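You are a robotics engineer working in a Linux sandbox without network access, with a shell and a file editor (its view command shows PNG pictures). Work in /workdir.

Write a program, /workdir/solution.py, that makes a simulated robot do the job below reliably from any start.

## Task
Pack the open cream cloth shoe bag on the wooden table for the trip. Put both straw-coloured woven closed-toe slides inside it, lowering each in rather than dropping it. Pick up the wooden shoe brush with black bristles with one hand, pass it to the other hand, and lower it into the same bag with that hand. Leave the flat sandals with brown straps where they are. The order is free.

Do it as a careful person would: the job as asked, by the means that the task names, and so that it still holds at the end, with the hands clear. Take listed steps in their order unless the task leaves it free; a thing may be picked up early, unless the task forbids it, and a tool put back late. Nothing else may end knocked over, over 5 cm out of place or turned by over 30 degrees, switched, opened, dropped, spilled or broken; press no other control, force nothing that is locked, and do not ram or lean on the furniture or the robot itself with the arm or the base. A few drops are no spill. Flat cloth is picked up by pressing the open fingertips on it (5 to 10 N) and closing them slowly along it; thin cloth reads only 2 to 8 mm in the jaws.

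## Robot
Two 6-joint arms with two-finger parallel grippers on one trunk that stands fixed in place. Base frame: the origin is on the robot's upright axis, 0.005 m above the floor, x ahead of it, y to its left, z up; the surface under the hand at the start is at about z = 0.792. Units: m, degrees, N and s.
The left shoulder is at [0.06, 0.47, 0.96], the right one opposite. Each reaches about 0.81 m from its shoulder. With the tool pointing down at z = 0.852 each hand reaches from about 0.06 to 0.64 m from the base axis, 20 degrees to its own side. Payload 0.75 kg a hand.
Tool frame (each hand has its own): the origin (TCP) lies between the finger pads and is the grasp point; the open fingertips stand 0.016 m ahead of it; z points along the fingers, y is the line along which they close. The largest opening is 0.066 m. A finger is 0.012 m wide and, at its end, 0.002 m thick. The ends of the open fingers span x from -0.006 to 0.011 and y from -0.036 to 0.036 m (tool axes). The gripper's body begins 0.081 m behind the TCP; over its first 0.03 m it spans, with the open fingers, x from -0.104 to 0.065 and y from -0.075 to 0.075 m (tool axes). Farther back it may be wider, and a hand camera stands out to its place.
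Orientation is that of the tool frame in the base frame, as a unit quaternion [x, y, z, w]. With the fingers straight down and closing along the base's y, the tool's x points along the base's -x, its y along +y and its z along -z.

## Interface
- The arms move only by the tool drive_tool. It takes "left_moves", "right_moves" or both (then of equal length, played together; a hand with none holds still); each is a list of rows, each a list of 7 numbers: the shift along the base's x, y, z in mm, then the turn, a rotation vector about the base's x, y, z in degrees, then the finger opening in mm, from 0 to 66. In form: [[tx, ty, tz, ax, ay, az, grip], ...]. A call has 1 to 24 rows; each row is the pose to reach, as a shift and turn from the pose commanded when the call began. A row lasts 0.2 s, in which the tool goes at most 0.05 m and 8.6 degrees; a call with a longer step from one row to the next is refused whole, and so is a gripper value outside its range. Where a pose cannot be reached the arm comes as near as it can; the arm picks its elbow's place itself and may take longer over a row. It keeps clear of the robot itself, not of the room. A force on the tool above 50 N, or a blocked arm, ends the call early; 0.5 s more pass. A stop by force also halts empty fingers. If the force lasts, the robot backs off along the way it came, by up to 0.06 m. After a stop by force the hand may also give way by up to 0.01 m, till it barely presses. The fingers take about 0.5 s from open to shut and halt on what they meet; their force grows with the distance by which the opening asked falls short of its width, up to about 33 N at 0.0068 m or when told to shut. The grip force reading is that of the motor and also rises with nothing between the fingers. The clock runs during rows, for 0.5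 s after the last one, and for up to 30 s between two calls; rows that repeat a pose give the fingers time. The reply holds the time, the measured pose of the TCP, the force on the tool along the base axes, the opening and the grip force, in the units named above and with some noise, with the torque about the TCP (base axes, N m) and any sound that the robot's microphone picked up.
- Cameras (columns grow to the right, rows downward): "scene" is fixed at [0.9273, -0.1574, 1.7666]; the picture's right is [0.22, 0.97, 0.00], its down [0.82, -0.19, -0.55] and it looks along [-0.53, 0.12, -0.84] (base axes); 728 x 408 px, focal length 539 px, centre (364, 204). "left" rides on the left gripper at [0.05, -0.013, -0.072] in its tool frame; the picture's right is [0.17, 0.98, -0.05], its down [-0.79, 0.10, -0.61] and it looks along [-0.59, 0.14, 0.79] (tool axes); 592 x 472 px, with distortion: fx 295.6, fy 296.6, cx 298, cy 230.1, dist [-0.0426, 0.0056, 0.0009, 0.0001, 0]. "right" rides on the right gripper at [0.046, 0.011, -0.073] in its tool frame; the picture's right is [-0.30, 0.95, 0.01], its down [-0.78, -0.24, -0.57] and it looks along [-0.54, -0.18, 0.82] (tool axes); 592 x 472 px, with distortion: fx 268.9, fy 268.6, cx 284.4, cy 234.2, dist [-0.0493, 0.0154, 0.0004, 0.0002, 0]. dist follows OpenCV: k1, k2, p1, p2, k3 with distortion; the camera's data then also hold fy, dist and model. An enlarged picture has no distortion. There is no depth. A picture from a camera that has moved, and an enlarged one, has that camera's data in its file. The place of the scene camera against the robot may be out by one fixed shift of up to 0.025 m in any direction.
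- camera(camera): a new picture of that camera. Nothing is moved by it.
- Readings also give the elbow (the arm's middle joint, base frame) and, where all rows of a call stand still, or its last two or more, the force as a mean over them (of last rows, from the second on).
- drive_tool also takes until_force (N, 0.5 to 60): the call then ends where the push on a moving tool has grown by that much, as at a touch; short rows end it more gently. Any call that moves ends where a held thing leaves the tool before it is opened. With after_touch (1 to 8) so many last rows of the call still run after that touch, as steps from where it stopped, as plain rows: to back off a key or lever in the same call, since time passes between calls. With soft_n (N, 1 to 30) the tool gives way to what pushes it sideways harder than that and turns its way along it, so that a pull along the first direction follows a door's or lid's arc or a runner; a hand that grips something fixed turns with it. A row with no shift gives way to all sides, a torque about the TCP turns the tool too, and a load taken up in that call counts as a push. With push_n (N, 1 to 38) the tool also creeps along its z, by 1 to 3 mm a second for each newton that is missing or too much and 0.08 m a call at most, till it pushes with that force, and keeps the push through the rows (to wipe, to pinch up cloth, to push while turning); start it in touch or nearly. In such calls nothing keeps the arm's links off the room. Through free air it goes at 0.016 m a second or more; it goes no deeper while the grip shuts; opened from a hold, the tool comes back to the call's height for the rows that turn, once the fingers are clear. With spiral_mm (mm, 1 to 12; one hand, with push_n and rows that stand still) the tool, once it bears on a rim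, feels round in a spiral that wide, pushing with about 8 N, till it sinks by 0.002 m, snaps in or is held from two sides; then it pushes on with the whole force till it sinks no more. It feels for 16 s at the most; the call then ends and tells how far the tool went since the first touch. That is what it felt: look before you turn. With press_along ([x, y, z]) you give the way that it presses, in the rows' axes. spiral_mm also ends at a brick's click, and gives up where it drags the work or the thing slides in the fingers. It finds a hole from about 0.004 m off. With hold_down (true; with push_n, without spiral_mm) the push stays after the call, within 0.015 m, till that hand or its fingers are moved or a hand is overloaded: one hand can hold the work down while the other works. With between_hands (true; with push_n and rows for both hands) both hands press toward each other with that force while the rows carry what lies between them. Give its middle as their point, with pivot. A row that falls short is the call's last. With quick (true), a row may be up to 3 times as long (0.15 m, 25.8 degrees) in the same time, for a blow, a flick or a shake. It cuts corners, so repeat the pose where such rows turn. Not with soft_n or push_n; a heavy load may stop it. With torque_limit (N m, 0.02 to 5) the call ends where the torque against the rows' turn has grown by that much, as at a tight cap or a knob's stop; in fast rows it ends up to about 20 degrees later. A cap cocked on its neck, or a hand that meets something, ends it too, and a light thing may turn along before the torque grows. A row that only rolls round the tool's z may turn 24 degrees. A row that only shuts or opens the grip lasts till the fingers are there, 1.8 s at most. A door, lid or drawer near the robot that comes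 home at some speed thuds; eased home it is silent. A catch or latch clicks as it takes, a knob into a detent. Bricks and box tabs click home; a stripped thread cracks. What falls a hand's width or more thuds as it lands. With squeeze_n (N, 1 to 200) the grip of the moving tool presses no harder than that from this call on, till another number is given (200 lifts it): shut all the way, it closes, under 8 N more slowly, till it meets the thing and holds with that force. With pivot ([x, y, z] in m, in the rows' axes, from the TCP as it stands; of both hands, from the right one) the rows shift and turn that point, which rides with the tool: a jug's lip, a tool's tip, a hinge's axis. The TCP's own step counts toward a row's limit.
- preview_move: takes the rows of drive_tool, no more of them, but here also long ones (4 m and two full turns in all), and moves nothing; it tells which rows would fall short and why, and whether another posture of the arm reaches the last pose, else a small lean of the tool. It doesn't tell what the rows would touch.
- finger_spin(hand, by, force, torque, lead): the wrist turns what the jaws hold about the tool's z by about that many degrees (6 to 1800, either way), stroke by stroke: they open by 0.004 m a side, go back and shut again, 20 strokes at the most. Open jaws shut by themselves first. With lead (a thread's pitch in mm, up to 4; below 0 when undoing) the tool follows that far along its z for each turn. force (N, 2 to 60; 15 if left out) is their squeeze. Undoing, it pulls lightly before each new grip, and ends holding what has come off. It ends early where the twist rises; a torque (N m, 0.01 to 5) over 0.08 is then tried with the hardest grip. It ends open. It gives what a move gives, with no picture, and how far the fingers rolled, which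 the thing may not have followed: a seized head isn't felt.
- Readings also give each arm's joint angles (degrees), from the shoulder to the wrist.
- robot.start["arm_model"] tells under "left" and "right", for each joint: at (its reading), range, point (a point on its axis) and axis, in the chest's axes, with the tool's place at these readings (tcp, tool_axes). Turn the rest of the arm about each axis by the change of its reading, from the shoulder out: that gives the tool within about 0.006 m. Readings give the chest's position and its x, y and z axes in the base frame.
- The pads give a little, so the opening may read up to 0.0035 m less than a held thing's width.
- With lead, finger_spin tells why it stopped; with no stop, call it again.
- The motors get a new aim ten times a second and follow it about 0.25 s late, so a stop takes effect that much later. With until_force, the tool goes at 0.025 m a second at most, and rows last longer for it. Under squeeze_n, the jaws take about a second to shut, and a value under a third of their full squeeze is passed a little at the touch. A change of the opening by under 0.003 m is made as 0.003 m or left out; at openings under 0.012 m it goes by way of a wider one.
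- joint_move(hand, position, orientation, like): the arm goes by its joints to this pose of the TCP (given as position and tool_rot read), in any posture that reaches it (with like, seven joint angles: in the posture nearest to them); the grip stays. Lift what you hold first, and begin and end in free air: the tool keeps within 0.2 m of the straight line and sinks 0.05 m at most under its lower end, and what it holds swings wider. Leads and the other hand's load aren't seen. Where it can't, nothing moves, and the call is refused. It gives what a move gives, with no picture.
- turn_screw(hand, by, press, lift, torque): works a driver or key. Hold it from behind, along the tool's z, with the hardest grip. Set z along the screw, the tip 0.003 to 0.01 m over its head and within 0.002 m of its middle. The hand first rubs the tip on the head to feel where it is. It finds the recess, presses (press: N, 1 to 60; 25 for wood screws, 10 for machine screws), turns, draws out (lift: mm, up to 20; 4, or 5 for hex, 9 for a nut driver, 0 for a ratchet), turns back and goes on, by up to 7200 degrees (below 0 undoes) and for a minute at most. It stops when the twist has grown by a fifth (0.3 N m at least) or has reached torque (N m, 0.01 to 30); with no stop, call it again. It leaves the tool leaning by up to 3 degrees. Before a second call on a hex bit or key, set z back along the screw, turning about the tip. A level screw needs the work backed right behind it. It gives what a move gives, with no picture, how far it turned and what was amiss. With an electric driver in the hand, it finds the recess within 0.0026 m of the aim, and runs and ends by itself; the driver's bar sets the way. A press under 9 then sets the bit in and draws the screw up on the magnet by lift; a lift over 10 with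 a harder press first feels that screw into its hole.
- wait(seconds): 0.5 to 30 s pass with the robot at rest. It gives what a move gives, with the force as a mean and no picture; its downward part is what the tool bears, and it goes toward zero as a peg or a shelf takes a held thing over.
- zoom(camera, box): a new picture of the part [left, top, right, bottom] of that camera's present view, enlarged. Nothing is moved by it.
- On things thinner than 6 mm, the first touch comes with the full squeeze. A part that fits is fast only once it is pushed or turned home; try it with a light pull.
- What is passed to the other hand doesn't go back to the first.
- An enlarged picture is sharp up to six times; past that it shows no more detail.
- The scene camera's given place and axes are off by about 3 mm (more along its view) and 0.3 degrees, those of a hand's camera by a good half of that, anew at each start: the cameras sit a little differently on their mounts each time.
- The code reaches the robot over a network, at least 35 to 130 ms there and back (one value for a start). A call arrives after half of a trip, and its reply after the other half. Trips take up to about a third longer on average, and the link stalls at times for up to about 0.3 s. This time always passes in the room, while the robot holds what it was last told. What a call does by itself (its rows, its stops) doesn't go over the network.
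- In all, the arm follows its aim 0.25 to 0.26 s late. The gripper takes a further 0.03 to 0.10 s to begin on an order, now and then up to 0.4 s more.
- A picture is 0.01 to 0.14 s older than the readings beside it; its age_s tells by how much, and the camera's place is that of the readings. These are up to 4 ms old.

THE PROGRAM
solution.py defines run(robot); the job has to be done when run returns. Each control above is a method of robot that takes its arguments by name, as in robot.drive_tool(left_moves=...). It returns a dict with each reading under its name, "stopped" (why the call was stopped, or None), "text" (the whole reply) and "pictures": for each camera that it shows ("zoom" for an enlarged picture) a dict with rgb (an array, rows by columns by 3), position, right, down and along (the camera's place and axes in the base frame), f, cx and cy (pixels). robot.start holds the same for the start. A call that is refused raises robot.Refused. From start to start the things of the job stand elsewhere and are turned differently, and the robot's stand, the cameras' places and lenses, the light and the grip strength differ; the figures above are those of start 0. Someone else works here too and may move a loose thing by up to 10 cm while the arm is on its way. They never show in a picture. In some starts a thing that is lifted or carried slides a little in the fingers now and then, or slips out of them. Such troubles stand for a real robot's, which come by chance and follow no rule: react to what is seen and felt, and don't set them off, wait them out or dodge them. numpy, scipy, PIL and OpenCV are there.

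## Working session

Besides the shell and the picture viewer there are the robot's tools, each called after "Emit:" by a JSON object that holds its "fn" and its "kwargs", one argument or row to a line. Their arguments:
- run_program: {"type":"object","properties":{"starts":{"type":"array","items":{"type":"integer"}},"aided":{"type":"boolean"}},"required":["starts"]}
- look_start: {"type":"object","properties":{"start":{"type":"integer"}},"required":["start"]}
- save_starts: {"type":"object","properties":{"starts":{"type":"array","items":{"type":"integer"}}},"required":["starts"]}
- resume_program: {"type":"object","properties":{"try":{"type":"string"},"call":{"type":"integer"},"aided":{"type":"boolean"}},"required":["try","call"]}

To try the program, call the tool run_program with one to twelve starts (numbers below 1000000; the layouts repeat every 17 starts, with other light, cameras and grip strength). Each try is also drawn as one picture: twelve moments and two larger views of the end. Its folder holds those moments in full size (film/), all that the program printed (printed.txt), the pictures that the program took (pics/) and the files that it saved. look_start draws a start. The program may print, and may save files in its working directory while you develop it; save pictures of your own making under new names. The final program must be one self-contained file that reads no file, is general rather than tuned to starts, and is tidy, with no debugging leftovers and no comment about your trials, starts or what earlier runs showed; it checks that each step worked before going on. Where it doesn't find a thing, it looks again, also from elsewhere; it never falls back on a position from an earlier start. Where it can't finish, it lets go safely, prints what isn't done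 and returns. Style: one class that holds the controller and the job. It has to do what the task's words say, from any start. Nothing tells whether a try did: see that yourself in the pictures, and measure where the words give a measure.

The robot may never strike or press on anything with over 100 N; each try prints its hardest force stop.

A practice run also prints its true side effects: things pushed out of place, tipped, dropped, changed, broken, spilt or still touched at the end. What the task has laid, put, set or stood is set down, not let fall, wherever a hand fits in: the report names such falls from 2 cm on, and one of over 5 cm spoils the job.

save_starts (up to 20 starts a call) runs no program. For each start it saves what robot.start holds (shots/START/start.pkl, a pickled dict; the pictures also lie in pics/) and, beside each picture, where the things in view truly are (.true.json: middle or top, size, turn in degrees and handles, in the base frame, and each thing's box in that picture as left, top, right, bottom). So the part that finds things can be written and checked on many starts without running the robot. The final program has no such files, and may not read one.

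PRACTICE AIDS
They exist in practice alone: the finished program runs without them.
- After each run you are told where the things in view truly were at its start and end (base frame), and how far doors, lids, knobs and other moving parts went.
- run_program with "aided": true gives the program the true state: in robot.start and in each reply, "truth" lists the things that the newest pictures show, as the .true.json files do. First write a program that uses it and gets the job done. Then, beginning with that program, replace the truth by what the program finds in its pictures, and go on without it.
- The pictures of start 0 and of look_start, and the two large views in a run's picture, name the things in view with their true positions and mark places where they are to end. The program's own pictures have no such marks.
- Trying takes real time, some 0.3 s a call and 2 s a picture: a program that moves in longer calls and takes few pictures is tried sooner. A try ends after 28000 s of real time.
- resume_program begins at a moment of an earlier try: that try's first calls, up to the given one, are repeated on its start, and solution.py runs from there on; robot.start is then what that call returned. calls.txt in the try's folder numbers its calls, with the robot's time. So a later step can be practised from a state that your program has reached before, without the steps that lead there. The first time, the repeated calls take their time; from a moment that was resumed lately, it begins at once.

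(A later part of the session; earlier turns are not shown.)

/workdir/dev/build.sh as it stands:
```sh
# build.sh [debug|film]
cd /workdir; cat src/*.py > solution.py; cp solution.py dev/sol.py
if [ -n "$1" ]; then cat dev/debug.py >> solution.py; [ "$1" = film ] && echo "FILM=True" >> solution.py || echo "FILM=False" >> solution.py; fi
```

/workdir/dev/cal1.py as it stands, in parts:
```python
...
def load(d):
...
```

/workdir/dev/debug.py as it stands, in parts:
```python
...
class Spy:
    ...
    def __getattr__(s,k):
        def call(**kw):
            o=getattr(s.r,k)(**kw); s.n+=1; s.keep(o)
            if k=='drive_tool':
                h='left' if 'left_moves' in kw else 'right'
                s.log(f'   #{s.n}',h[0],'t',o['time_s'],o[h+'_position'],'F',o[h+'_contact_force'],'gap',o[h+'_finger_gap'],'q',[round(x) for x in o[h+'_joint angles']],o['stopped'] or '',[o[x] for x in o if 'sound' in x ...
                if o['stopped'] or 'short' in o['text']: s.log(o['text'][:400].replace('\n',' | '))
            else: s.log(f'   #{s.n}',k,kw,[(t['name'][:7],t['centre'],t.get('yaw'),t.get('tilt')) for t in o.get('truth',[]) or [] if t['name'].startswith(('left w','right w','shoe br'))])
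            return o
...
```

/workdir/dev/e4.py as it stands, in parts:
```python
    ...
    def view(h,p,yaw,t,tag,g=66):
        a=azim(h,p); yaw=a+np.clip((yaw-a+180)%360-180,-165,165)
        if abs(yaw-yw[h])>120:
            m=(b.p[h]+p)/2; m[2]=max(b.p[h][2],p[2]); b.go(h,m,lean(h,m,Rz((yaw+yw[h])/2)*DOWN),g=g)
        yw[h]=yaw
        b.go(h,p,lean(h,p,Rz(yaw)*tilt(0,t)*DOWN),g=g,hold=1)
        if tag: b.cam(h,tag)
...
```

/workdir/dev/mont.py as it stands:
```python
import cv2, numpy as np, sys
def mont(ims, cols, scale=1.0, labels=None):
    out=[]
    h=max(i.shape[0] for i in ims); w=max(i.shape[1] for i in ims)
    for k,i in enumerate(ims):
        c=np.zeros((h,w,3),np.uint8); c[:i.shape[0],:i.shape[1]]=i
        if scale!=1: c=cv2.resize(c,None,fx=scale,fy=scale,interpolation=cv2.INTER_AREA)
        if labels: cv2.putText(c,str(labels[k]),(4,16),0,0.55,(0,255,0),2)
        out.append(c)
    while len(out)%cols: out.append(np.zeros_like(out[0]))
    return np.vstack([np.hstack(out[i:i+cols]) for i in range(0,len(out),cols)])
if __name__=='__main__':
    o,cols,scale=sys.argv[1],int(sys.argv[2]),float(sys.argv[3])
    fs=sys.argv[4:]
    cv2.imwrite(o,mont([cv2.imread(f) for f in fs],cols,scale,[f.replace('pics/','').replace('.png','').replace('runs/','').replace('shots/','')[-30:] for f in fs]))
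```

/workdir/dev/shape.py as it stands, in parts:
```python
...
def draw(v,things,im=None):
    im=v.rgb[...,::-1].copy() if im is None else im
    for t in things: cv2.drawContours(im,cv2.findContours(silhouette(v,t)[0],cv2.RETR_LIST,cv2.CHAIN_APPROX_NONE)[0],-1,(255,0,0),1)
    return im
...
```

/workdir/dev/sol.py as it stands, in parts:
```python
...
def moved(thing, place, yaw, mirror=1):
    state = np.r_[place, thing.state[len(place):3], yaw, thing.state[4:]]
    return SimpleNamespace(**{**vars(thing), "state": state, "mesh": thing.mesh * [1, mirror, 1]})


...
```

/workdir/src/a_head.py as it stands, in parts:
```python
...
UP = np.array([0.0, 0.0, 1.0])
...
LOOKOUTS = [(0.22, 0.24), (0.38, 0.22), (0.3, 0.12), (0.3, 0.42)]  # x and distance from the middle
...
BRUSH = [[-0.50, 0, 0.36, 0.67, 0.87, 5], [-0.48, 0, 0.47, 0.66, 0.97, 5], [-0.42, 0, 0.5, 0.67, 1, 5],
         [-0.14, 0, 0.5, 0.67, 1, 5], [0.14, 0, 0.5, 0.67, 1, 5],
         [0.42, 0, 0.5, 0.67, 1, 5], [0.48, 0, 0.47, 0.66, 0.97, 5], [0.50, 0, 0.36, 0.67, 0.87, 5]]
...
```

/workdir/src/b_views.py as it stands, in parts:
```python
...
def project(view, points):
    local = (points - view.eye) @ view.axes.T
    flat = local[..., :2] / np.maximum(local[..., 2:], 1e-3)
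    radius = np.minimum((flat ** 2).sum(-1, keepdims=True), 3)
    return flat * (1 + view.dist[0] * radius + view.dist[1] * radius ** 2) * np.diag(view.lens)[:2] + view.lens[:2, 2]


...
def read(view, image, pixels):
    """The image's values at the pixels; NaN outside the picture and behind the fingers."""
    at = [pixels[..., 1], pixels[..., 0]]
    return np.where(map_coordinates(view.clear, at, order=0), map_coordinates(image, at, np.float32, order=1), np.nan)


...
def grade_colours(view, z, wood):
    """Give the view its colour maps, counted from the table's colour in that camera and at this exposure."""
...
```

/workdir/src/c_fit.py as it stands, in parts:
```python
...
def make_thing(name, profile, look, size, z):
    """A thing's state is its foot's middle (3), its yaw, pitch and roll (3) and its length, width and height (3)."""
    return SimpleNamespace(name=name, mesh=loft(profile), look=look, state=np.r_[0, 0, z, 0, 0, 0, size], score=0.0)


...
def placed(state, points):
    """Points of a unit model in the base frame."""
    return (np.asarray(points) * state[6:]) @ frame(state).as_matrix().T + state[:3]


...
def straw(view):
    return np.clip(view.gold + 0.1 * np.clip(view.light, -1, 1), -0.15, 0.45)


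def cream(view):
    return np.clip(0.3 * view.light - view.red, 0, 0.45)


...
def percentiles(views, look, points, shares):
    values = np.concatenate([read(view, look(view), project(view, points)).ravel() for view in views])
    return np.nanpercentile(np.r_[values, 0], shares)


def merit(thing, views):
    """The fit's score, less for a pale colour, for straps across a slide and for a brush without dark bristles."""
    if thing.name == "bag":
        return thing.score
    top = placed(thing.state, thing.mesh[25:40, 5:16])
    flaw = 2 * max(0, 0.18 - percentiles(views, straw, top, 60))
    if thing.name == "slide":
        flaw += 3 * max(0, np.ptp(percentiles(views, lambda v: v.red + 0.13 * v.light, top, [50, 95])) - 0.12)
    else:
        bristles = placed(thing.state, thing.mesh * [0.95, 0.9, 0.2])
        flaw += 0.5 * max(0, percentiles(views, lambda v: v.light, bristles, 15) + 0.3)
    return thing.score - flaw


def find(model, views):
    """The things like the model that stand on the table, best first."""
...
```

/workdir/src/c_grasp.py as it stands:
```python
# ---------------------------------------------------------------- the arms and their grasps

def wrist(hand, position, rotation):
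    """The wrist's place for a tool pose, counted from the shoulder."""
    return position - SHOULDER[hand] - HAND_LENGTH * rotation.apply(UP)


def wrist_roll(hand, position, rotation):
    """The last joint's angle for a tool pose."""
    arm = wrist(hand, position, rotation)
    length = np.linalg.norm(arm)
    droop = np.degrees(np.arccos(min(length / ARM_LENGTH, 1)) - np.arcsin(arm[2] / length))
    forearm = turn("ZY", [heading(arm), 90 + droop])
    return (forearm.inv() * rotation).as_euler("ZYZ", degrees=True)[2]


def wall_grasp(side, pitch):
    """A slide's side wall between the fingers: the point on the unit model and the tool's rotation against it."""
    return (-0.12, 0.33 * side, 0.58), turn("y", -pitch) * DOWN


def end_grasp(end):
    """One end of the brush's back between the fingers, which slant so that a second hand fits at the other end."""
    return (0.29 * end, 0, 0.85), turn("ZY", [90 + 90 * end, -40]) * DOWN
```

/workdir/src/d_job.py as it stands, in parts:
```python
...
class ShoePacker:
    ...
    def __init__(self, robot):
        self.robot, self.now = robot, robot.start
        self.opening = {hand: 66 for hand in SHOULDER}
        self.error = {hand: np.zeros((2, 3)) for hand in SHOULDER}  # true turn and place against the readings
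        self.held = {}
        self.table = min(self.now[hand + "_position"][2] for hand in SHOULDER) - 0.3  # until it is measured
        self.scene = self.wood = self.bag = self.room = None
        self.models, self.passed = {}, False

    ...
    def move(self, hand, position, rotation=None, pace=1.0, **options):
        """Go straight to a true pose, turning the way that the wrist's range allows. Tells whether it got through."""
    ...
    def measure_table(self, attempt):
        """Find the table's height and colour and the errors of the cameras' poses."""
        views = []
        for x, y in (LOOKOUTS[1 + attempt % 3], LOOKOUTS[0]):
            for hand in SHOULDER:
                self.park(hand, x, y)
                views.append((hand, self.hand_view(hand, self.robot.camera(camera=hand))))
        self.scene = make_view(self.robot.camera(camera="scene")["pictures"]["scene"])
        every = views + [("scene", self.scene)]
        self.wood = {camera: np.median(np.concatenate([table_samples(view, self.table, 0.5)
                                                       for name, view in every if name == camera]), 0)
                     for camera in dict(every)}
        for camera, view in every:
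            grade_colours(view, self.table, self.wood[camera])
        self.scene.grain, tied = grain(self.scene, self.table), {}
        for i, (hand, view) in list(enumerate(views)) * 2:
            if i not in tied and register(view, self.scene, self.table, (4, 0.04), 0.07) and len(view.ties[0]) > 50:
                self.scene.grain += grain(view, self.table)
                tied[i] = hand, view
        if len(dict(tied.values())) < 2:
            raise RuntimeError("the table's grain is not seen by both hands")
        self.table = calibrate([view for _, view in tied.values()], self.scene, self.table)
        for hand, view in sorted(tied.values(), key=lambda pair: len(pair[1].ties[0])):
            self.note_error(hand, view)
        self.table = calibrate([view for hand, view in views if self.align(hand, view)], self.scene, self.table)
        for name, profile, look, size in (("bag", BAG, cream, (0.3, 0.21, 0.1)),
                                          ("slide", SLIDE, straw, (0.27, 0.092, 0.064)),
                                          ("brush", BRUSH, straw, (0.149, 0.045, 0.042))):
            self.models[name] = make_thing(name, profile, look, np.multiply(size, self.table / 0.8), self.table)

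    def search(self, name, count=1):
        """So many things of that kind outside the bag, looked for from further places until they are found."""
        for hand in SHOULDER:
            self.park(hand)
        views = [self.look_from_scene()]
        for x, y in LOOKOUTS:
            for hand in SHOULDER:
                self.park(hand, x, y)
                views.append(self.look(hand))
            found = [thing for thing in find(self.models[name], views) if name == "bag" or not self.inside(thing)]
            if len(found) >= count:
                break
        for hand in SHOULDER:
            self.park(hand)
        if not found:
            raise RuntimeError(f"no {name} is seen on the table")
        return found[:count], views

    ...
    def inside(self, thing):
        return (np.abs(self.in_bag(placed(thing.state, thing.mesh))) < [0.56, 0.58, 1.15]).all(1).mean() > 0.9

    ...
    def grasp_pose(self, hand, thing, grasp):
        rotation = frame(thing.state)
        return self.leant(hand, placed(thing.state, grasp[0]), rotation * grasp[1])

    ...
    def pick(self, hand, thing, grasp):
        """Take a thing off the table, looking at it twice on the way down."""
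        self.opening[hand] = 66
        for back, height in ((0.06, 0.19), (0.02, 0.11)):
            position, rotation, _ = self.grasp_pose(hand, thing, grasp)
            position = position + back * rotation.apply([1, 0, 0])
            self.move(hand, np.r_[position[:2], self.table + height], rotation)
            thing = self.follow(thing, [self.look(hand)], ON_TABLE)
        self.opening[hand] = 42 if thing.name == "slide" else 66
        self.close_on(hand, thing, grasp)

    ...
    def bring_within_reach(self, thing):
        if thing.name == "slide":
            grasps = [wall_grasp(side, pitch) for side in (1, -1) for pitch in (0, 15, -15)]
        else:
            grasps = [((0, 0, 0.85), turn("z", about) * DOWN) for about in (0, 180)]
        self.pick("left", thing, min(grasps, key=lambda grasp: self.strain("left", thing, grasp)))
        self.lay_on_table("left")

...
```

```bash
cd /workdir && cat > dev/ed.py <<'EOF'
def sub(p,*pairs):
    p='/workdir/src/'+p; s=open(p).read()
    for a,b in zip(pairs[::2],pairs[1::2]):
        assert s.count(a)==1,(s.count(a),a); s=s.replace(a,b)
    open(p,'w').write(s)
EOF
cd dev; python - <<'EOF'
from ed import sub
sub('a_head.py','BAG = [','BLOCK = [[x, 0, 0.96 * half, 0.05, top, 8] for x, _, half, _, top, _ in BRUSH]  # the brush on its side or back\nBAG = [')
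sub('c_fit.py','def cream(view):','''def bristly(view):
    return np.maximum(straw(view), np.minimum(-1.2 * view.red - 0.15 * view.light, 0.35))


def cream(view):''',
'''    flaw = 2 * max(0, 0.18 - percentiles(views, straw, top, 60))
    if thing.name == "slide":
        flaw += 3 * max(0, np.ptp(percentiles(views, lambda v: v.red + 0.13 * v.light, top, [50, 95])) - 0.12)
    else:
        bristles = placed(thing.state, thing.mesh * [0.95, 0.9, 0.2])
        flaw += 0.5 * max(0, percentiles(views, lambda v: v.light, bristles, 15) + 0.3)
    return thing.score - flaw
''','''    if thing.name == "slide":
        pale = 0.18 - percentiles(views, straw, top, 60)
        straps = np.ptp(percentiles(views, lambda view: view.red + 0.13 * view.light, top, [50, 95])) - 0.12
        return thing.score - 2 * max(pale, 0) - 3 * max(straps, 0)
    body = placed(thing.state, [thing.mesh * [0.95, 0.9, share] for share in (0.2, 0.9)])
    bristles, wood = percentiles(views, straw, body, [8, 92])
    return thing.score - 3 * max(0.18 - wood, 0) - 3 * max(bristles + 0.08, 0)
''')
sub('c_grasp.py','(0.29 * end, 0, 0.85)','(0.29 * end, 0, 0.75)')
sub('d_job.py','((0, 0, 0.85), turn','((0, 0, 0.75), turn',
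'for x, y in (LOOKOUTS[1 + attempt % 3], LOOKOUTS[0]):','for x, y in LOOKOUTS[:3 + attempt][::-1]:',
'''        self.scene.grain, tied =''','''        self.scene.bare = (self.scene.gold < 0.2) & (self.scene.light > -1)  # the grain shows in glare too
        self.scene.grain, tied =''',
'len(view.ties[0]) > 50','len(view.ties[0]) > 45',
'''("brush", BRUSH, straw, (0.149, 0.045, 0.042))):
            self.models[name] = make_thing(name, profile, look, np.multiply(size, self.table / 0.8), self.table)''',
'''("brush", BRUSH, straw, (0.149, 0.045, 0.042)),
                                          ("brush", BLOCK, bristly, (0.149, 0.045, 0.042))):
            self.models.append(make_thing(name, profile, look, np.multiply(size, self.table / 0.8), self.table))''',
'self.models, self.passed = {}, False','self.models, self.passed = [], False',
'''            found = [thing for thing in find(self.models[name], views) if name == "bag" or not self.inside(thing)]
''','''            found = [thing for model in self.models if model.name == name for thing in find(model, views)
                     if name == "bag" or not self.inside(thing)]
''',
'''        for back, height in ((0.06, 0.19), (0.02, 0.11)):
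            position, rotation, _ = self.grasp_pose(hand, thing, grasp)
            position = position + back * rotation.apply([1, 0, 0])
            self.move(hand, np.r_[position[:2], self.table + height], rotation)
''','''        for offset in ([0.05, 0, -0.13], [0.02, 0, -0.05]):
            position, rotation, _ = self.grasp_pose(hand, thing, grasp)
            self.move(hand, position + rotation.apply(offset) + 0.03 * UP, rotation)
''')
s=open('debug.py').read()
s=s.replace("o['text'][:400].replace('\\n',' | ')","o['text'][-200:].replace('\\n',' | ')")
open('debug.py','w').write(s)
EOF
cd ..; sh dev/build.sh film
```

```text
(no output)
```

Emit:
{"fn": "run_program", "kwargs": {
  "starts": [1,0,14],
  "aided": true
}}

```text
start 1: the program ran to its end; ended at 209 s after 137 calls; force stops 0; side effects: none; picture: runs/015_start1/film.png
truly, at the start (base frame, m): left woven slide middle [0.316, -0.109, 0.77], turned -33.0 degrees; shoe bag middle [0.569, -0.05, 0.771]; right woven slide middle [0.32, 0.059, 0.77], turned 170.0 degrees; shoe brush middle [0.497, 0.3, 0.758], turned -152.0 degrees
truly, at the end (base frame, m): left woven slide middle [0.613, -0.146, 0.772], turned 83.0 degrees; shoe bag middle [0.568, -0.058, 0.743]; right woven slide middle [0.516, -0.147, 0.775], turned 101.0 degrees; shoe brush middle [0.582, -0.224, 0.783], turned -9.0 degrees; left sandal plait middle [0.524, -0.375, 0.751], its own corners [[0.52, -0.431, 0.75], [0.536, -0.43, 0.75], [0.532, -0.375, 0.75], [0.515, -0.376, 0.75]], 77% lying open
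truly, parts that move: wash case lid turns from 0 (shut) to 110 (open) degrees: -0 at the start, -0 to -0 on the way, -0 at the end

start 0: the program ran to its end; ended at 290 s after 174 calls; force stops 0; side effects: none; picture: runs/015_start0/film.png
truly, at the start (base frame, m): left woven slide middle [0.367, -0.362, 0.822], turned -48.0 degrees; shoe bag middle [0.671, -0.094, 0.827]; right woven slide middle [0.407, 0.032, 0.822], turned 152.0 degrees; shoe brush middle [0.558, 0.292, 0.813], turned 75.0 degrees
truly, at the end (base frame, m): left woven slide middle [0.71, -0.189, 0.822], turned 79.0 degrees; shoe bag middle [0.662, -0.095, 0.819]; right woven slide middle [0.605, -0.19, 0.825], turned 93.0 degrees; shoe brush middle [0.668, -0.277, 0.836], turned -9.0 degrees
truly, parts that move: wash case lid turns from 0 (shut) to 110 (open) degrees: -0 at the start, -0 to -0 on the way, -0 at the end
packing the second slide: the slide is not in the right hand

start 14: the program ran to its end; ended at 257 s after 167 calls; force stops 0; side effects: none; picture: runs/015_start14/film.png
truly, at the start (base frame, m): left woven slide middle [0.373, -0.353, 0.83], turned 99.0 degrees; shoe bag middle [0.676, -0.126, 0.835]; right woven slide middle [0.297, 0.167, 0.83], turned -79.0 degrees; shoe brush middle [0.643, 0.212, 0.821], turned 3.0 degrees
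truly, at the end (base frame, m): left woven slide middle [0.725, -0.221, 0.83], turned 90.0 degrees; shoe bag middle [0.672, -0.135, 0.824]; right woven slide middle [0.626, -0.233, 0.831], turned 100.0 degrees; shoe brush middle [0.693, -0.327, 0.841], turned -177.0 degrees
truly, parts that move: wash case lid turns from 0 (shut) to 110 (open) degrees: -0 at the start, -0 to -0 on the way, -0 at the end
packing the second slide: the slide is no longer where it was
```

```bash
cd /workdir/runs; cat > ../dev/ends.py <<'EOF'
import sys,glob,cv2
from mont import mont
ims=[];lab=[]
for d in sorted(glob.glob(f'/workdir/runs/{sys.argv[1]}_*')):
    for c in('right','scene'):
        f=sorted(glob.glob(f'{d}/pics/*_{c}.png'))[-1]; im=cv2.imread(f); ims.append(cv2.resize(im[:340] if c=='right' else im,(592,340))); lab.append(d.split('_')[-1])
cv2.imwrite('/tmp/a.jpg',mont(ims,4 if len(ims)>6 else 2,.8 if len(ims)>6 else 1.2,lab))
EOF
python ../dev/ends.py 015; ls 015_start1/film; grep -h "SHORT" 015*/trace.txt | cut -c1-200| head
```

```text
00_0s.png
01_17s.png
02_24s.png
03_47s.png
04_65s.png
05_82s.png
06_94s.png
07_113s.png
08_135s.png
09_157s.png
10_189s.png
11_209s.png
   #55 r t 76.4 [0.6073, -0.2325, 1.0822] F [-8.7, -5.0, -2.5] gap 0.0655 q [24, 47, 0, 14, -3, 97, 6]   SHORT
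```

View /tmp/a.jpg

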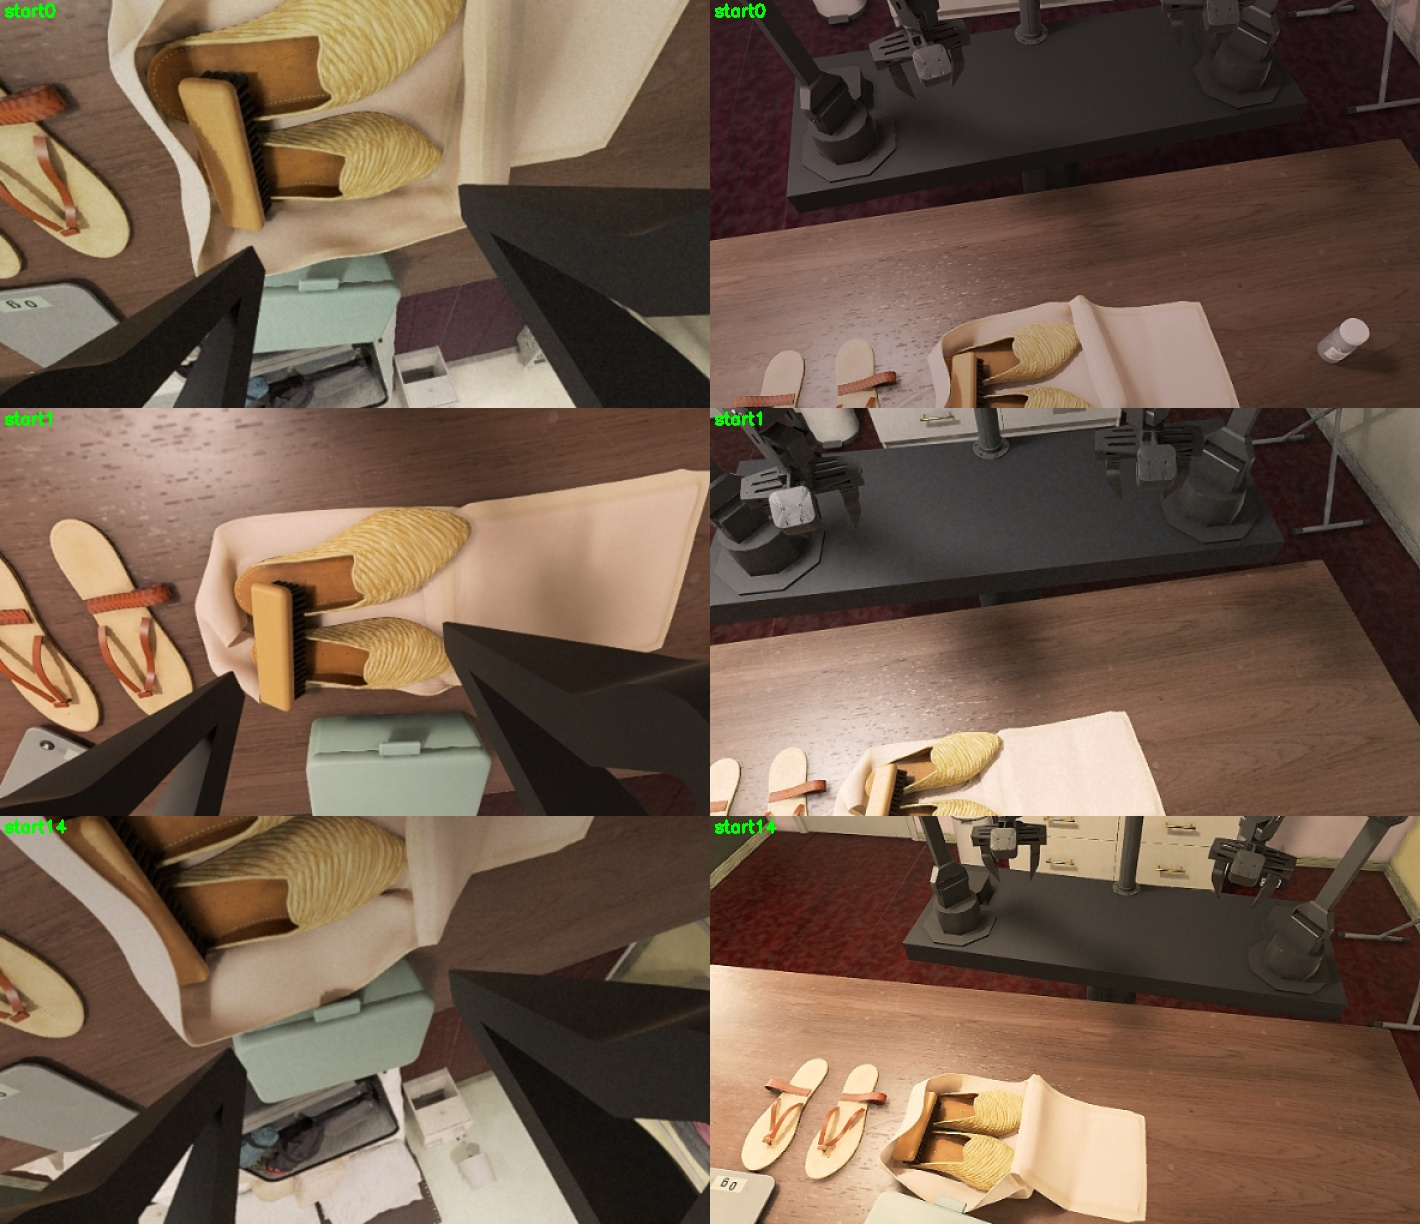

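View /workdir/runs/015_start0/film.png

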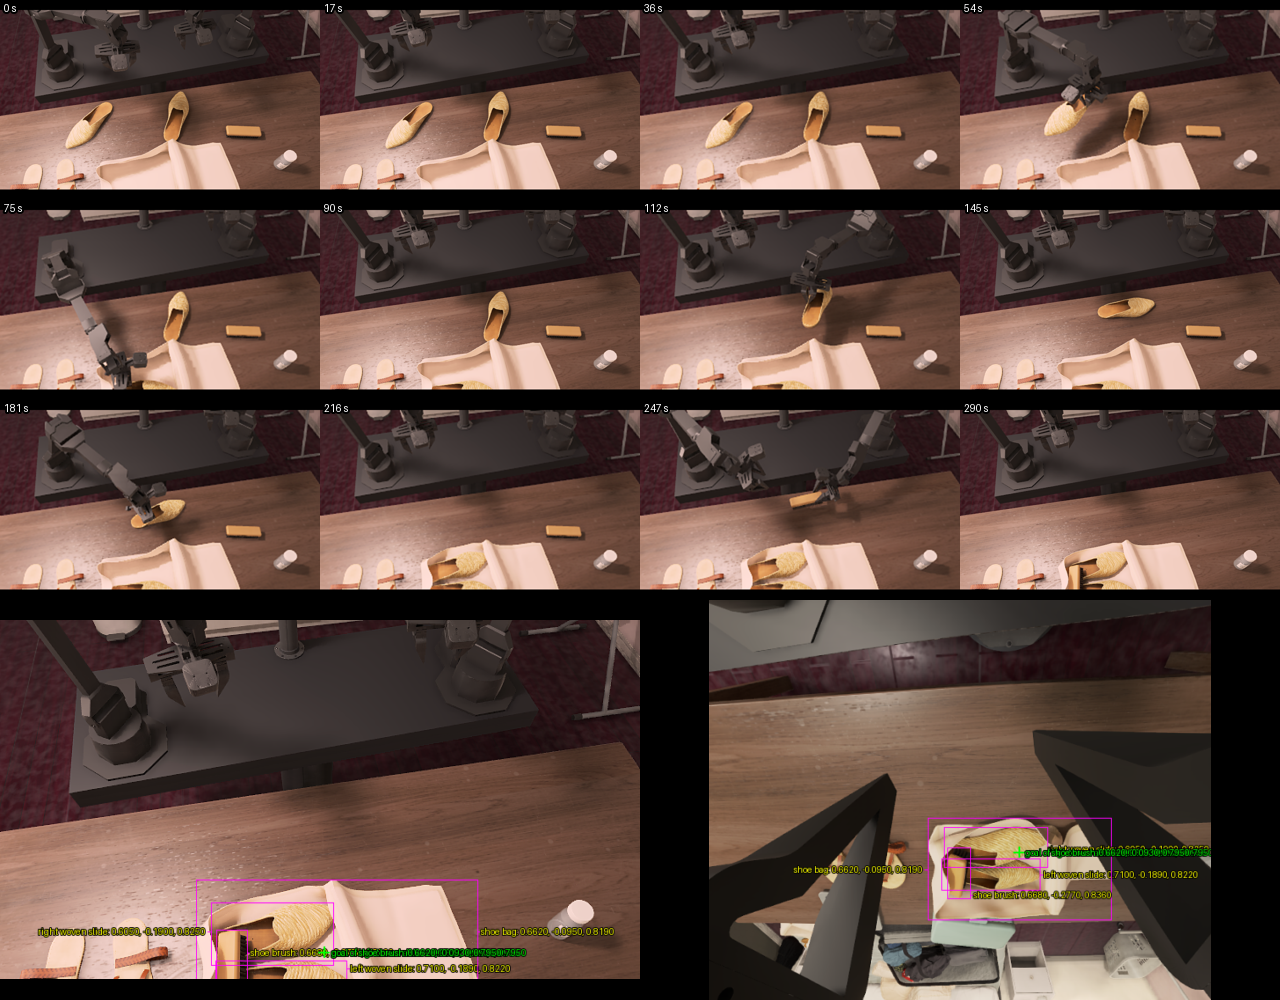

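```bash
cd /workdir/runs/015_start1; python ../../dev/mont.py /tmp/a.jpg 4 0.65 $(ls pics/*zoom.png pics/*right.png | sort | awk '/zoom/{z=1;print;next} z{print;z=0}'); awk '/^pack_slide/{c++} c>=1' trace.txt | grep -v "^align\|^look\|camera\|True" | awk '/^close_on/{p=1} /^check/{p=0} p' | cut -c1-170 | head -90
```

```text
close_on right slide[0.313, -0.111, 0.745, 327.019, 0.0, 0.0, 0.241, 0.082, 0.06] s1.00 .
   #35 r t 44.5 [0.2947, -0.0625, 0.8028] F [0.7, 5.4, 5.5] gap 0.042 q [67, 37, 0, 88, -18, 59, 113]   
      err [-1.  1. -1.] tilt 15 [ 0.  0. -0.]
   #36 r t 45.9 [0.3028, -0.0684, 0.7688] F [1.4, 5.1, 5.6] gap 0.042 q [66, 40, 0, 89, -20, 54, 114]   
      err [-0.  0. -1.] tilt 15 [ 0. -0.  0.]
   #37 r t 47.3 [0.3041, -0.069, 0.7683] F [-2.7, -4.8, 7.1] gap 0.006 q [66, 40, 0, 89, -20, 54, 113]   
   #38 r t 49.5 [0.3021, -0.0735, 0.9088] F [-0.7, -1.4, -10.8] gap 0.004 q [65, 28, 0, 81, -16, 76, 105]   
      err [ -2.  -5. -26.] tilt 16 
   #39 r t 50.9 [0.3474, -0.1328, 0.9418] F [11.1, 17.5, -1.8] gap 0.004 q [57, 20, 0, 87, -17, 75, 97]   
      err [1. 6. 7.] tilt 15 
carry right [ 0.346 -0.142  0.905] .
   #40 r t 55.5 [0.3281, -0.1604, 0.9359] F [12.4, 15.2, -0.3] gap 0.004 q [47, 9, 0, 103, 5, 61, -9]   
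   #41 r t 58.3 [0.3209, -0.1712, 0.9331] F [13.9, 12.8, -0.6] gap 0.004 q [43, 7, 0, 108, 14, 58, -52]   
      err [ 1. -3.  4.] tilt 14 [-2.  4. -0.]
  -> slide[0.344, -0.146, 0.906, 91.419, 1.898, 4.34, 0.241, 0.082, 0.06] s1.00
carry right [ 0.594 -0.196  0.88 ] . .
   #45 r t 62.1 [0.5684, -0.1158, 0.9395] F [-28.1, -14.1, -5.4] gap 0.004 q [27, 44, 0, 52, 26, 66, -65]   
      err [-2. -1.  4.] tilt 31 [ 1. -1.  0.]
  -> slide[0.597, -0.08, 0.916, 87.764, -15.948, -0.871, 0.241, 0.082, 0.06] s1.00
carry right [ 0.594 -0.19   0.785] . .
   #47 r t 64.5 [0.5708, -0.1179, 0.86] F [4.4, 2.7, 5.2] gap 0.004 q [25, 47, 0, 64, 43, 52, -83]   
      err [1. 2. 7.] tilt 40 [ 1. -0. -0.]
  -> slide[0.6, -0.079, 0.842, 87.614, -24.612, -0.338, 0.241, 0.082, 0.06] s1.00
carry right [ 0.609 -0.256  0.763] . .
   #49 r t 67.0 [0.5796, -0.1791, 0.819] F [0.2, 1.6, 2.0] gap 0.004 q [20, 49, 0, 65, 35, 56, -86]   
      err [-1. -0. -2.] tilt 32 [ 0.  0. -0.]
  -> slide[0.606, -0.141, 0.796, 90.835, -17.226, 0.098, 0.241, 0.082, 0.06] s1.00
carry right [ 0.609 -0.256  0.745] . .
   #51 r t 70.1 [0.5813, -0.1694, 0.7825] F [-25.5, -13.1, 4.9] gap 0.0042 q [26, 57, 0, 53, 14, 61, -68]   
      err [ 1. -4.  4.] tilt 16 [ 0. -0. -0.]
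  -> slide[0.608, -0.14, 0.75, 90.964, -0.463, -0.156, 0.241, 0.082, 0.06] s1.00
let_go right
   #53 r t 71.4 [0.5791, -0.1679, 0.7787] F [-20.9, -10.8, 3.2] gap 0.0241 q [26, 57, 0, 52, 14, 61, -68]   
   #54 r t 73.6 [0.5748, -0.1838, 0.8358] F [-1.7, -1.4, -10.3] gap 0.0241 q [25, 52, 0, 51, 13, 71, -67]   
      err [ -5.  -0. -31.] tilt 14 
  -> slide[0.608, -0.14, 0.75, 90.964, -0.463, -0.156, 0.241, 0.082, 0.06] s1.00
close_on right slide[0.315, 0.058, 0.745, 170.287, 0.0, 0.0, 0.241, 0.082, 0.061] s1.00 .
   #70 r t 100.1 [0.3483, 0.0815, 0.8077] F [-11.4, -23.4, 1.3] gap 0.0424 q [63, 60, 0, 41, -1, 68, -105]   
      err [ 0. -1. -1.] tilt 10 [-0.  0.  0.]
   #71 r t 101.5 [0.3492, 0.0843, 0.7725] F [-14.7, -30.9, 5.0] gap 0.0424 q [63, 64, 0, 38, -1, 67, -104]   
      err [-2. -3. -2.] tilt 9 [-1.  0.  0.]
   #72 r t 102.9 [0.3497, 0.0864, 0.773] F [-1.7, -4.0, 3.5] gap 0.0043 q [63, 65, 0, 38, -1, 66, -104]   
   #73 r t 105.1 [0.3494, 0.0862, 0.9078] F [13.2, 24.2, -2.2] gap 0.0043 q [63, 53, 0, 36, -1, 76, -104]   
      err [ -0.  -0. -32.] tilt 14 
   #74 r t 107.7 [0.3506, -0.1303, 0.9607] F [12.8, 14.9, 0.1] gap 0.0043 q [48, 9, 0, 99, 4, 56, -122]   
      err [ 1.  5. 21.] tilt 15 
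carry right [ 0.346 -0.142  0.905] .
   #75 r t 112.4 [0.3726, -0.1657, 0.9447] F [-14.1, -14.0, -5.8] gap 0.0043 q [46, 18, 0, 88, -5, 75, -42]   
      err [-2. -3. 12.] tilt 5 [-2. -2.  1.]
  -> slide[0.344, -0.147, 0.916, 92.256, 1.864, -1.673, 0.241, 0.082, 0.061] s1.00
  -> False 0 [-0.1  1.3  3. ] [0. 0. 0.]
carry right [ 0.547 -0.197  0.88 ] . .
   #79 r t 115.5 [0.5558, -0.1139, 0.9374] F [-31.5, -19.8, -8.1] gap 0.0043 q [33, 50, 0, 36, 8, 82, -61]   
      err [ 1.  1. -4.] tilt 14 [ 0. -0. -1.]
  -> slide[0.531, -0.081, 0.911, 97.483, -15.136, -6.096, 0.241, 0.082, 0.061] s1.00
carry right [ 0.546 -0.192  0.785] . .
   #81 r t 117.8 [0.5599, -0.1184, 0.8562] F [-8.5, -4.1, 1.9] gap 0.0042 q [29, 54, 0, 45, 20, 72, -71]   
      err [ 0. -1.  3.] tilt 21 [ 0. -0. -0.]
  -> slide[0.531, -0.083, 0.837, 97.71, -24.155, -0.166, 0.241, 0.082, 0.061] s1.00
carry right [ 0.529 -0.258  0.763] . .
   #83 r t 120.0 [0.5437, -0.1791, 0.7976] F [25.7, 13.4, -7.5] gap 0.0042 q [26, 50, 0, 63, 15, 62, -71]   
      err [ -5.  -1. -24.] tilt 14 [-1.  2.  1.]
  -> slide[0.517, -0.145, 0.775, 93.029, -16.46, 1.901, 0.241, 0.082, 0.061] s1.00
carry right [ 0.529 -0.258  0.745] . .
   #85 r t 123.0 [0.5516, -0.166, 0.8001] F [-27.3, -17.6, 0.5] gap 0.0042 q [33, 56, 0, 48, -3, 74, -57]   
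      err [ 4. -2. 22.] tilt 3 [ 1. -2.  1.]
  -> slide[0.527, -0.139, 0.767, 93.568, -0.608, -1.597, 0.241, 0.082, 0.061] s1.00
let_go right
   #87 r t 124.4 [0.5525, -0.1655, 0.801] F [-13.5, -8.0, 2.1] gap 0.0241 q [33, 56, 0, 48, -3, 74, -57]   
   #88 r t 126.7 [0.5489, -0.1641, 0.8649] F [-4.1, -2.2, -9.4] gap 0.0241 q [33, 55, 0, 38, -3, 87, -57]   
      err [ -2.  -1. -26.] tilt 4 
  -> slide[0.527, -0.139, 0.767, 93.568, -0.608, -1.597, 0.241, 0.082, 0.061] s1.00
close_on left brush[0.491, 0.295, 0.745, 27.959, 0.0, 0.0, 0.135, 0.041, 0.04] s1.00 .
   #103 l t 147.1 [0.4342, 0.2733, 0.7942] F [-9.4, 6.2, 5.7] gap 0.066 q [44, 28, 0, 115, -60, 42, 125]   
      err [ 0. -1.  0.] tilt 40 [0. 0. 0.]
   #104 l t 148.5 [0.453, 0.2853, 0.7666] F [-9.5, 6.5, 6.4] gap 0.066 q [40, 34, 0, 114, -65, 39, 128]   
      err [-0.  1. -1.] tilt 40 [0. 0. 0.]
   #105 l t 149.9 [0.4545, 0.2851, 0.7665] F [-5.6, 3.8, 5.4] gap 0.0399 q [40, 34, 0, 113, -66, 39, 129]   
pass_brush
free_spot
  -> [0.28  0.    0.745]
   #106 l t 152.3 [0.4549, 0.285, 0.9203] F [0.8, 1.2, -10.7] gap 0.0399 q [40, 14, 0, 108, -44, 55, 98]   
      err [  0.  -0. -17.] tilt 39 
carry left [0.28  0.    0.905] .
   #107 l t 156.9 [0.3487, 0.1344, 0.9289] F [8.8, -7.9, -0.7] gap 0.0399 q [47, 7, 0, 110, 8, 40, 1]   
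   #108 l t 160.3 [0.2866, 0.0477, 0.9419] F [-1.7, 4.6, 3.6] gap 0.0399 q [51, 10, 0, 110, 49, 35, -68]   
      err [ 4. -0. 15.] tilt 40 [-0.  3. -0.]
  -> brush[0.282, -0.0, 0.921, -90.065, -0.24, -2.779, 0.135, 0.041, 0.04] s1.00
carry left [0.28  0.    0.785] .
   #109 l t 162.4 [0.2842, 0.0454, 0.8099] F [2.1, -1.3, 3.8] gap 0.0399 q [53, 27, 0, 117, 90, 23, -114]   
```

View /tmp/a.jpg

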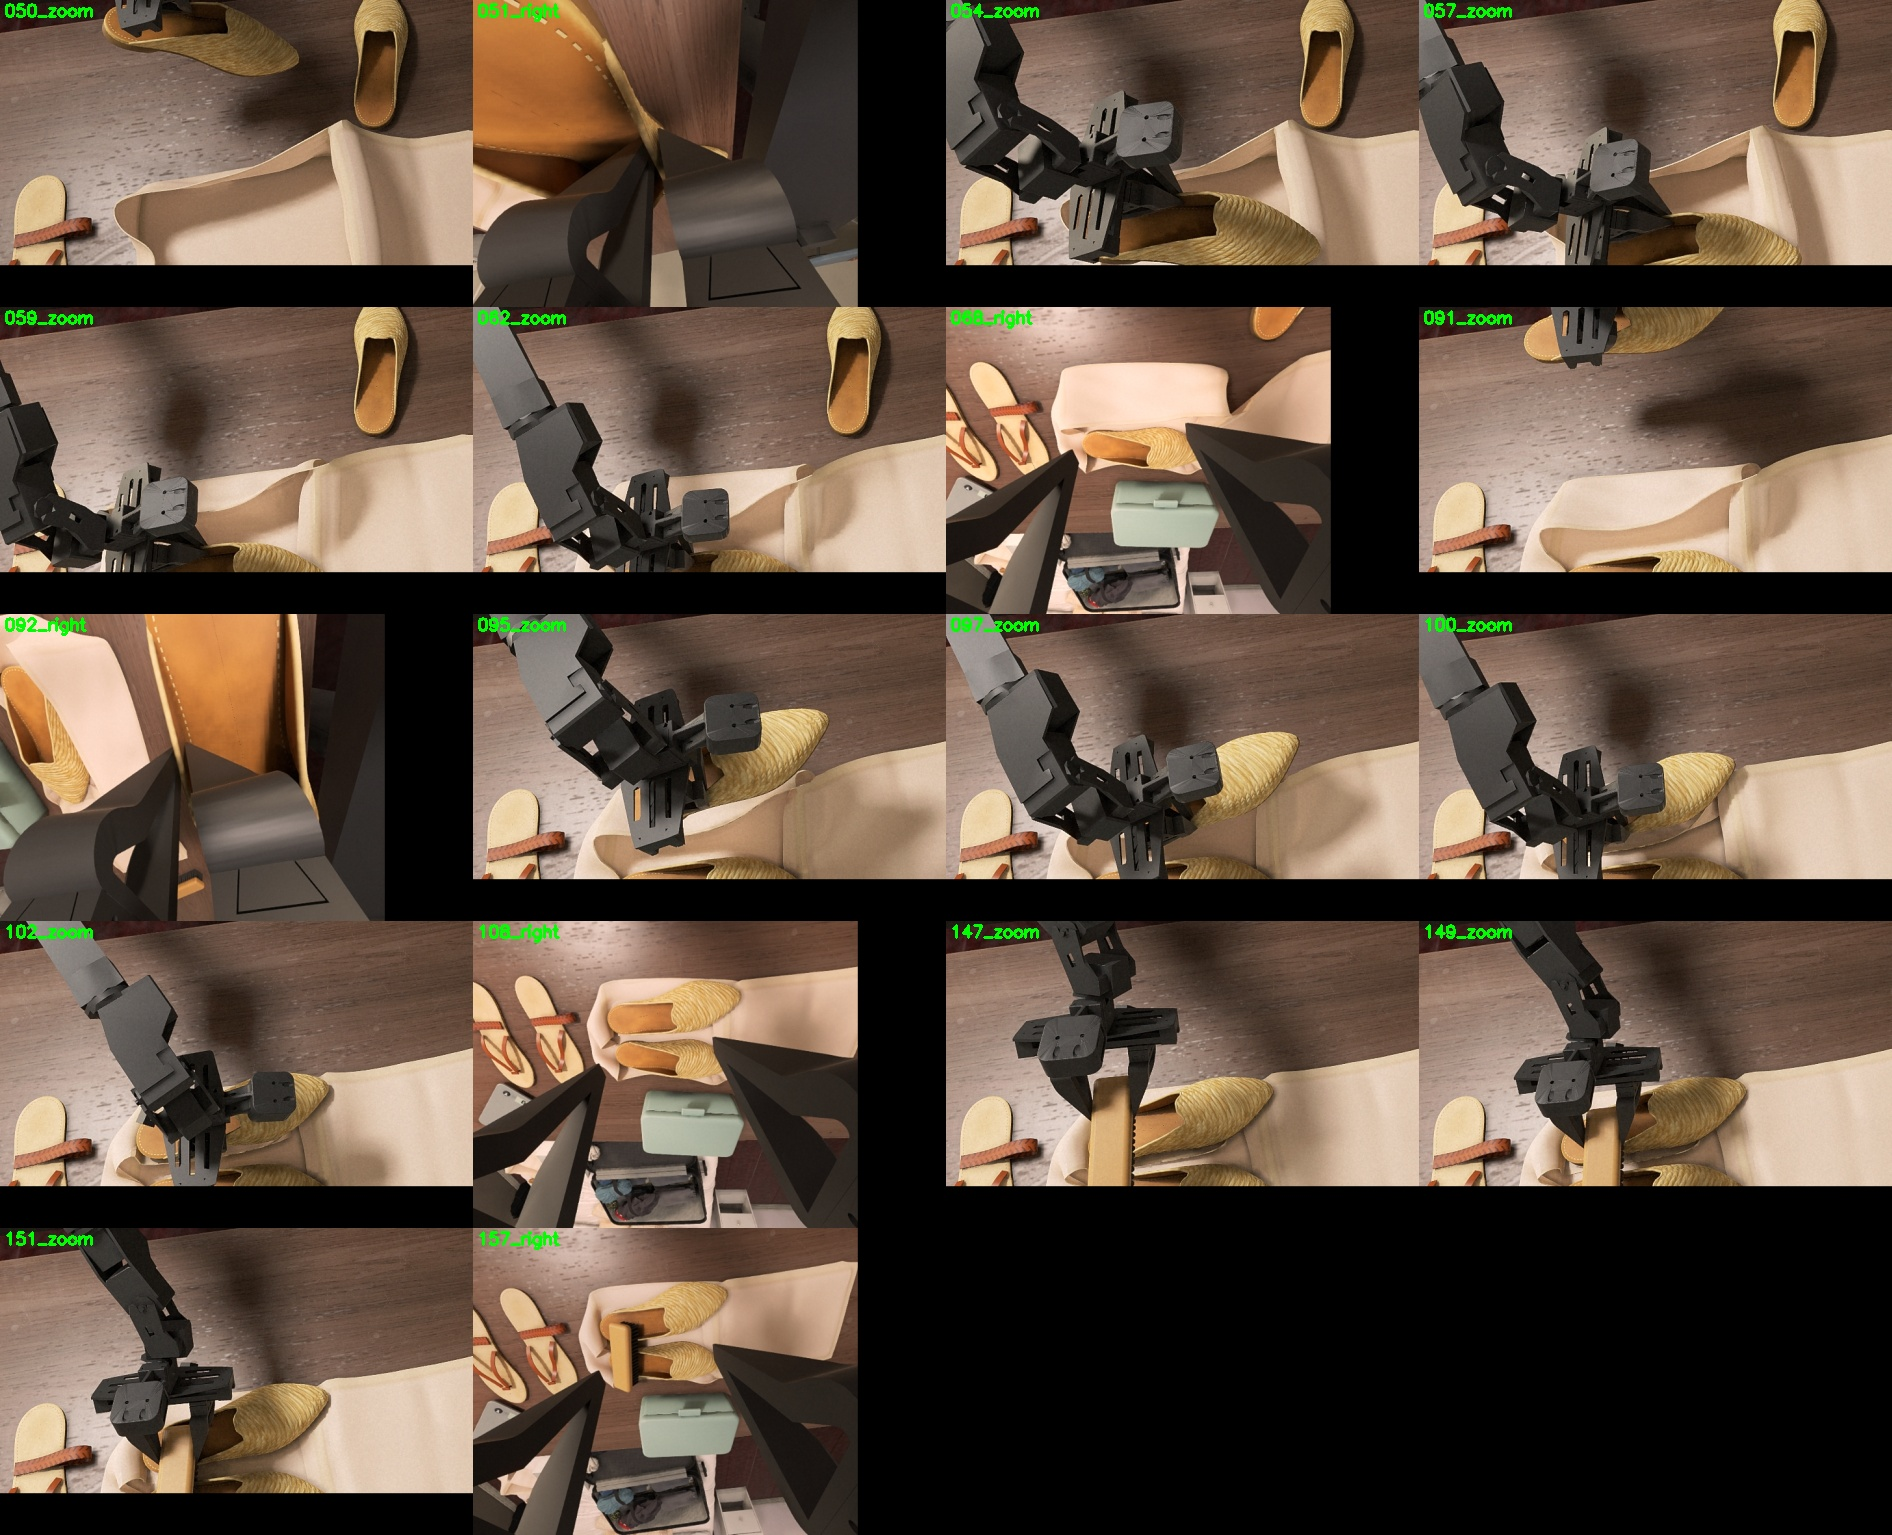

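```bash
cd /workdir/dev; cat > d8.py <<'EOF'
from shape import *
ims=[]
for d in sorted(glob.glob('/workdir/runs/01[15]_*')):
    R=pickle.load(open(d+'/views.pkl','rb')); z=R['table']; V=R['views']
    for a,b in zip(V,V[1:]):
        if 'right' in a.held and b.name=='scene' and a.held['right'][6]>.2:
            st=a.held['right']; n=min(('left woven slide','right woven slide'),key=lambda n:np.linalg.norm(b.T[n]['centre']-st[:3])); t=b.T[n]
            for v in(a,b): grade_colours(v,z,v.wood)
            th=moved(make_thing('slide',SLIDE,straw,st[6:],z),[],0,1 if n[0]=='l' else -1); th.state=st
            print(d[-11:],n[0],'TRUE',t['centre'],t['yaw'],t['tilt'],'pred',placed(st,[0,0,.5]).round(3),st[3:6].round())
            for vs in([a],[b],[a,b]):
                f=fit(th,vs,(.012,.012,.012,8,10,6,0,0,0),(.035,.025,.015,.008,.005)); print('     ',placed(f.state,[0,0,.5]).round(3),f.state[3:6].round(),round(f.score,2))
            u=project(b,st[:3]); ims+=[draw(a,[f]),cv2.resize(cv2.getRectSubPix(draw(b,[f]),(237,189),tuple(map(float,u))),(592,472))]
cv2.imwrite('/tmp/a.jpg',mont(ims,4,.6))
EOF
python d8.py
```

```text
/011_start1 l TRUE [0.351, -0.144, 0.933] 87.0 7 pred [ 0.344 -0.139  0.929] [92.  2.  5.]
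      [ 0.354 -0.145  0.928] [87.  6.  5.] 0.51
      [ 0.34  -0.144  0.925] [89.  8.  2.] 0.86
      [ 0.341 -0.138  0.925] [95. 17.  2.] 0.82
/011_start1 r TRUE [0.34, -0.147, 0.945] 96.0 8 pred [ 0.348 -0.14   0.942] [92.  2. -2.]
      [ 0.345 -0.142  0.941] [92.  4. -1.] 0.64
      [ 0.332 -0.143  0.944] [99.  6.  6.] 0.73
      [ 0.338 -0.142  0.955] [96.  2.  4.] 0.65
/015_start0 l TRUE [0.429, -0.164, 0.97] 84.0 8 pred [ 0.421 -0.168  0.972] [88.  1.  4.]
      [ 0.428 -0.171  0.971] [84.  4.  4.] 0.44
      [ 0.427 -0.159  0.973] [86.  8. -3.] 0.95
      [ 0.426 -0.161  0.971] [84.  5. -3.] 0.96
/015_start0 r TRUE [0.421, -0.175, 0.987] 93.0 17 pred [ 0.421 -0.173  0.987] [88.  0.  1.]
      [ 0.42  -0.17   0.988] [89.  6.  1.] 0.33
      [ 0.417 -0.169  0.988] [94.  5. 15.] 0.76
      [ 0.416 -0.169  0.988] [95.  5. 13.] 0.77
/015_start1 l TRUE [0.351, -0.144, 0.914] 88.0 33 pred [ 0.347 -0.142  0.926] [92.  2.  5.]
      [ 0.354 -0.144  0.932] [94.  4.  5.] 0.3
      [ 0.35  -0.142  0.923] [88. 32. -7.] 0.93
      [ 0.351 -0.141  0.924] [89. 33. -7.] 0.94
/015_start1 r TRUE [0.341, -0.146, 0.945] 96.0 8 pred [ 0.348 -0.139  0.94 ] [92.  2. -2.]
      [ 0.346 -0.14   0.942] [92.  4. -1.] 0.56
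      [ 0.335 -0.144  0.947] [98.  4.  7.] 0.72
      [ 0.34  -0.143  0.955] [96.  2.  3.] 0.67
015_start14 l TRUE [0.445, -0.232, 0.99] 90.0 12 pred [ 0.443 -0.233  0.985] [96.  0.  2.]
      [ 0.457 -0.242  0.969] [92. -0.  2.] 0.36
      [ 0.442 -0.237  0.983] [96.  5. -7.] 0.91
      [ 0.446 -0.236  0.988] [94.  3. -8.] 0.88
015_start14 r TRUE [0.447, -0.239, 1.014] 98.0 14 pred [ 0.45  -0.237  1.008] [94. -0. -1.]
      [ 0.448 -0.241  1.015] [95.  0. -1.] 0.4
      [ 0.451 -0.241  1.016] [101.   1.  17.] 0.88
      [ 0.449 -0.243  1.013] [101.   1.  17.] 0.86
```

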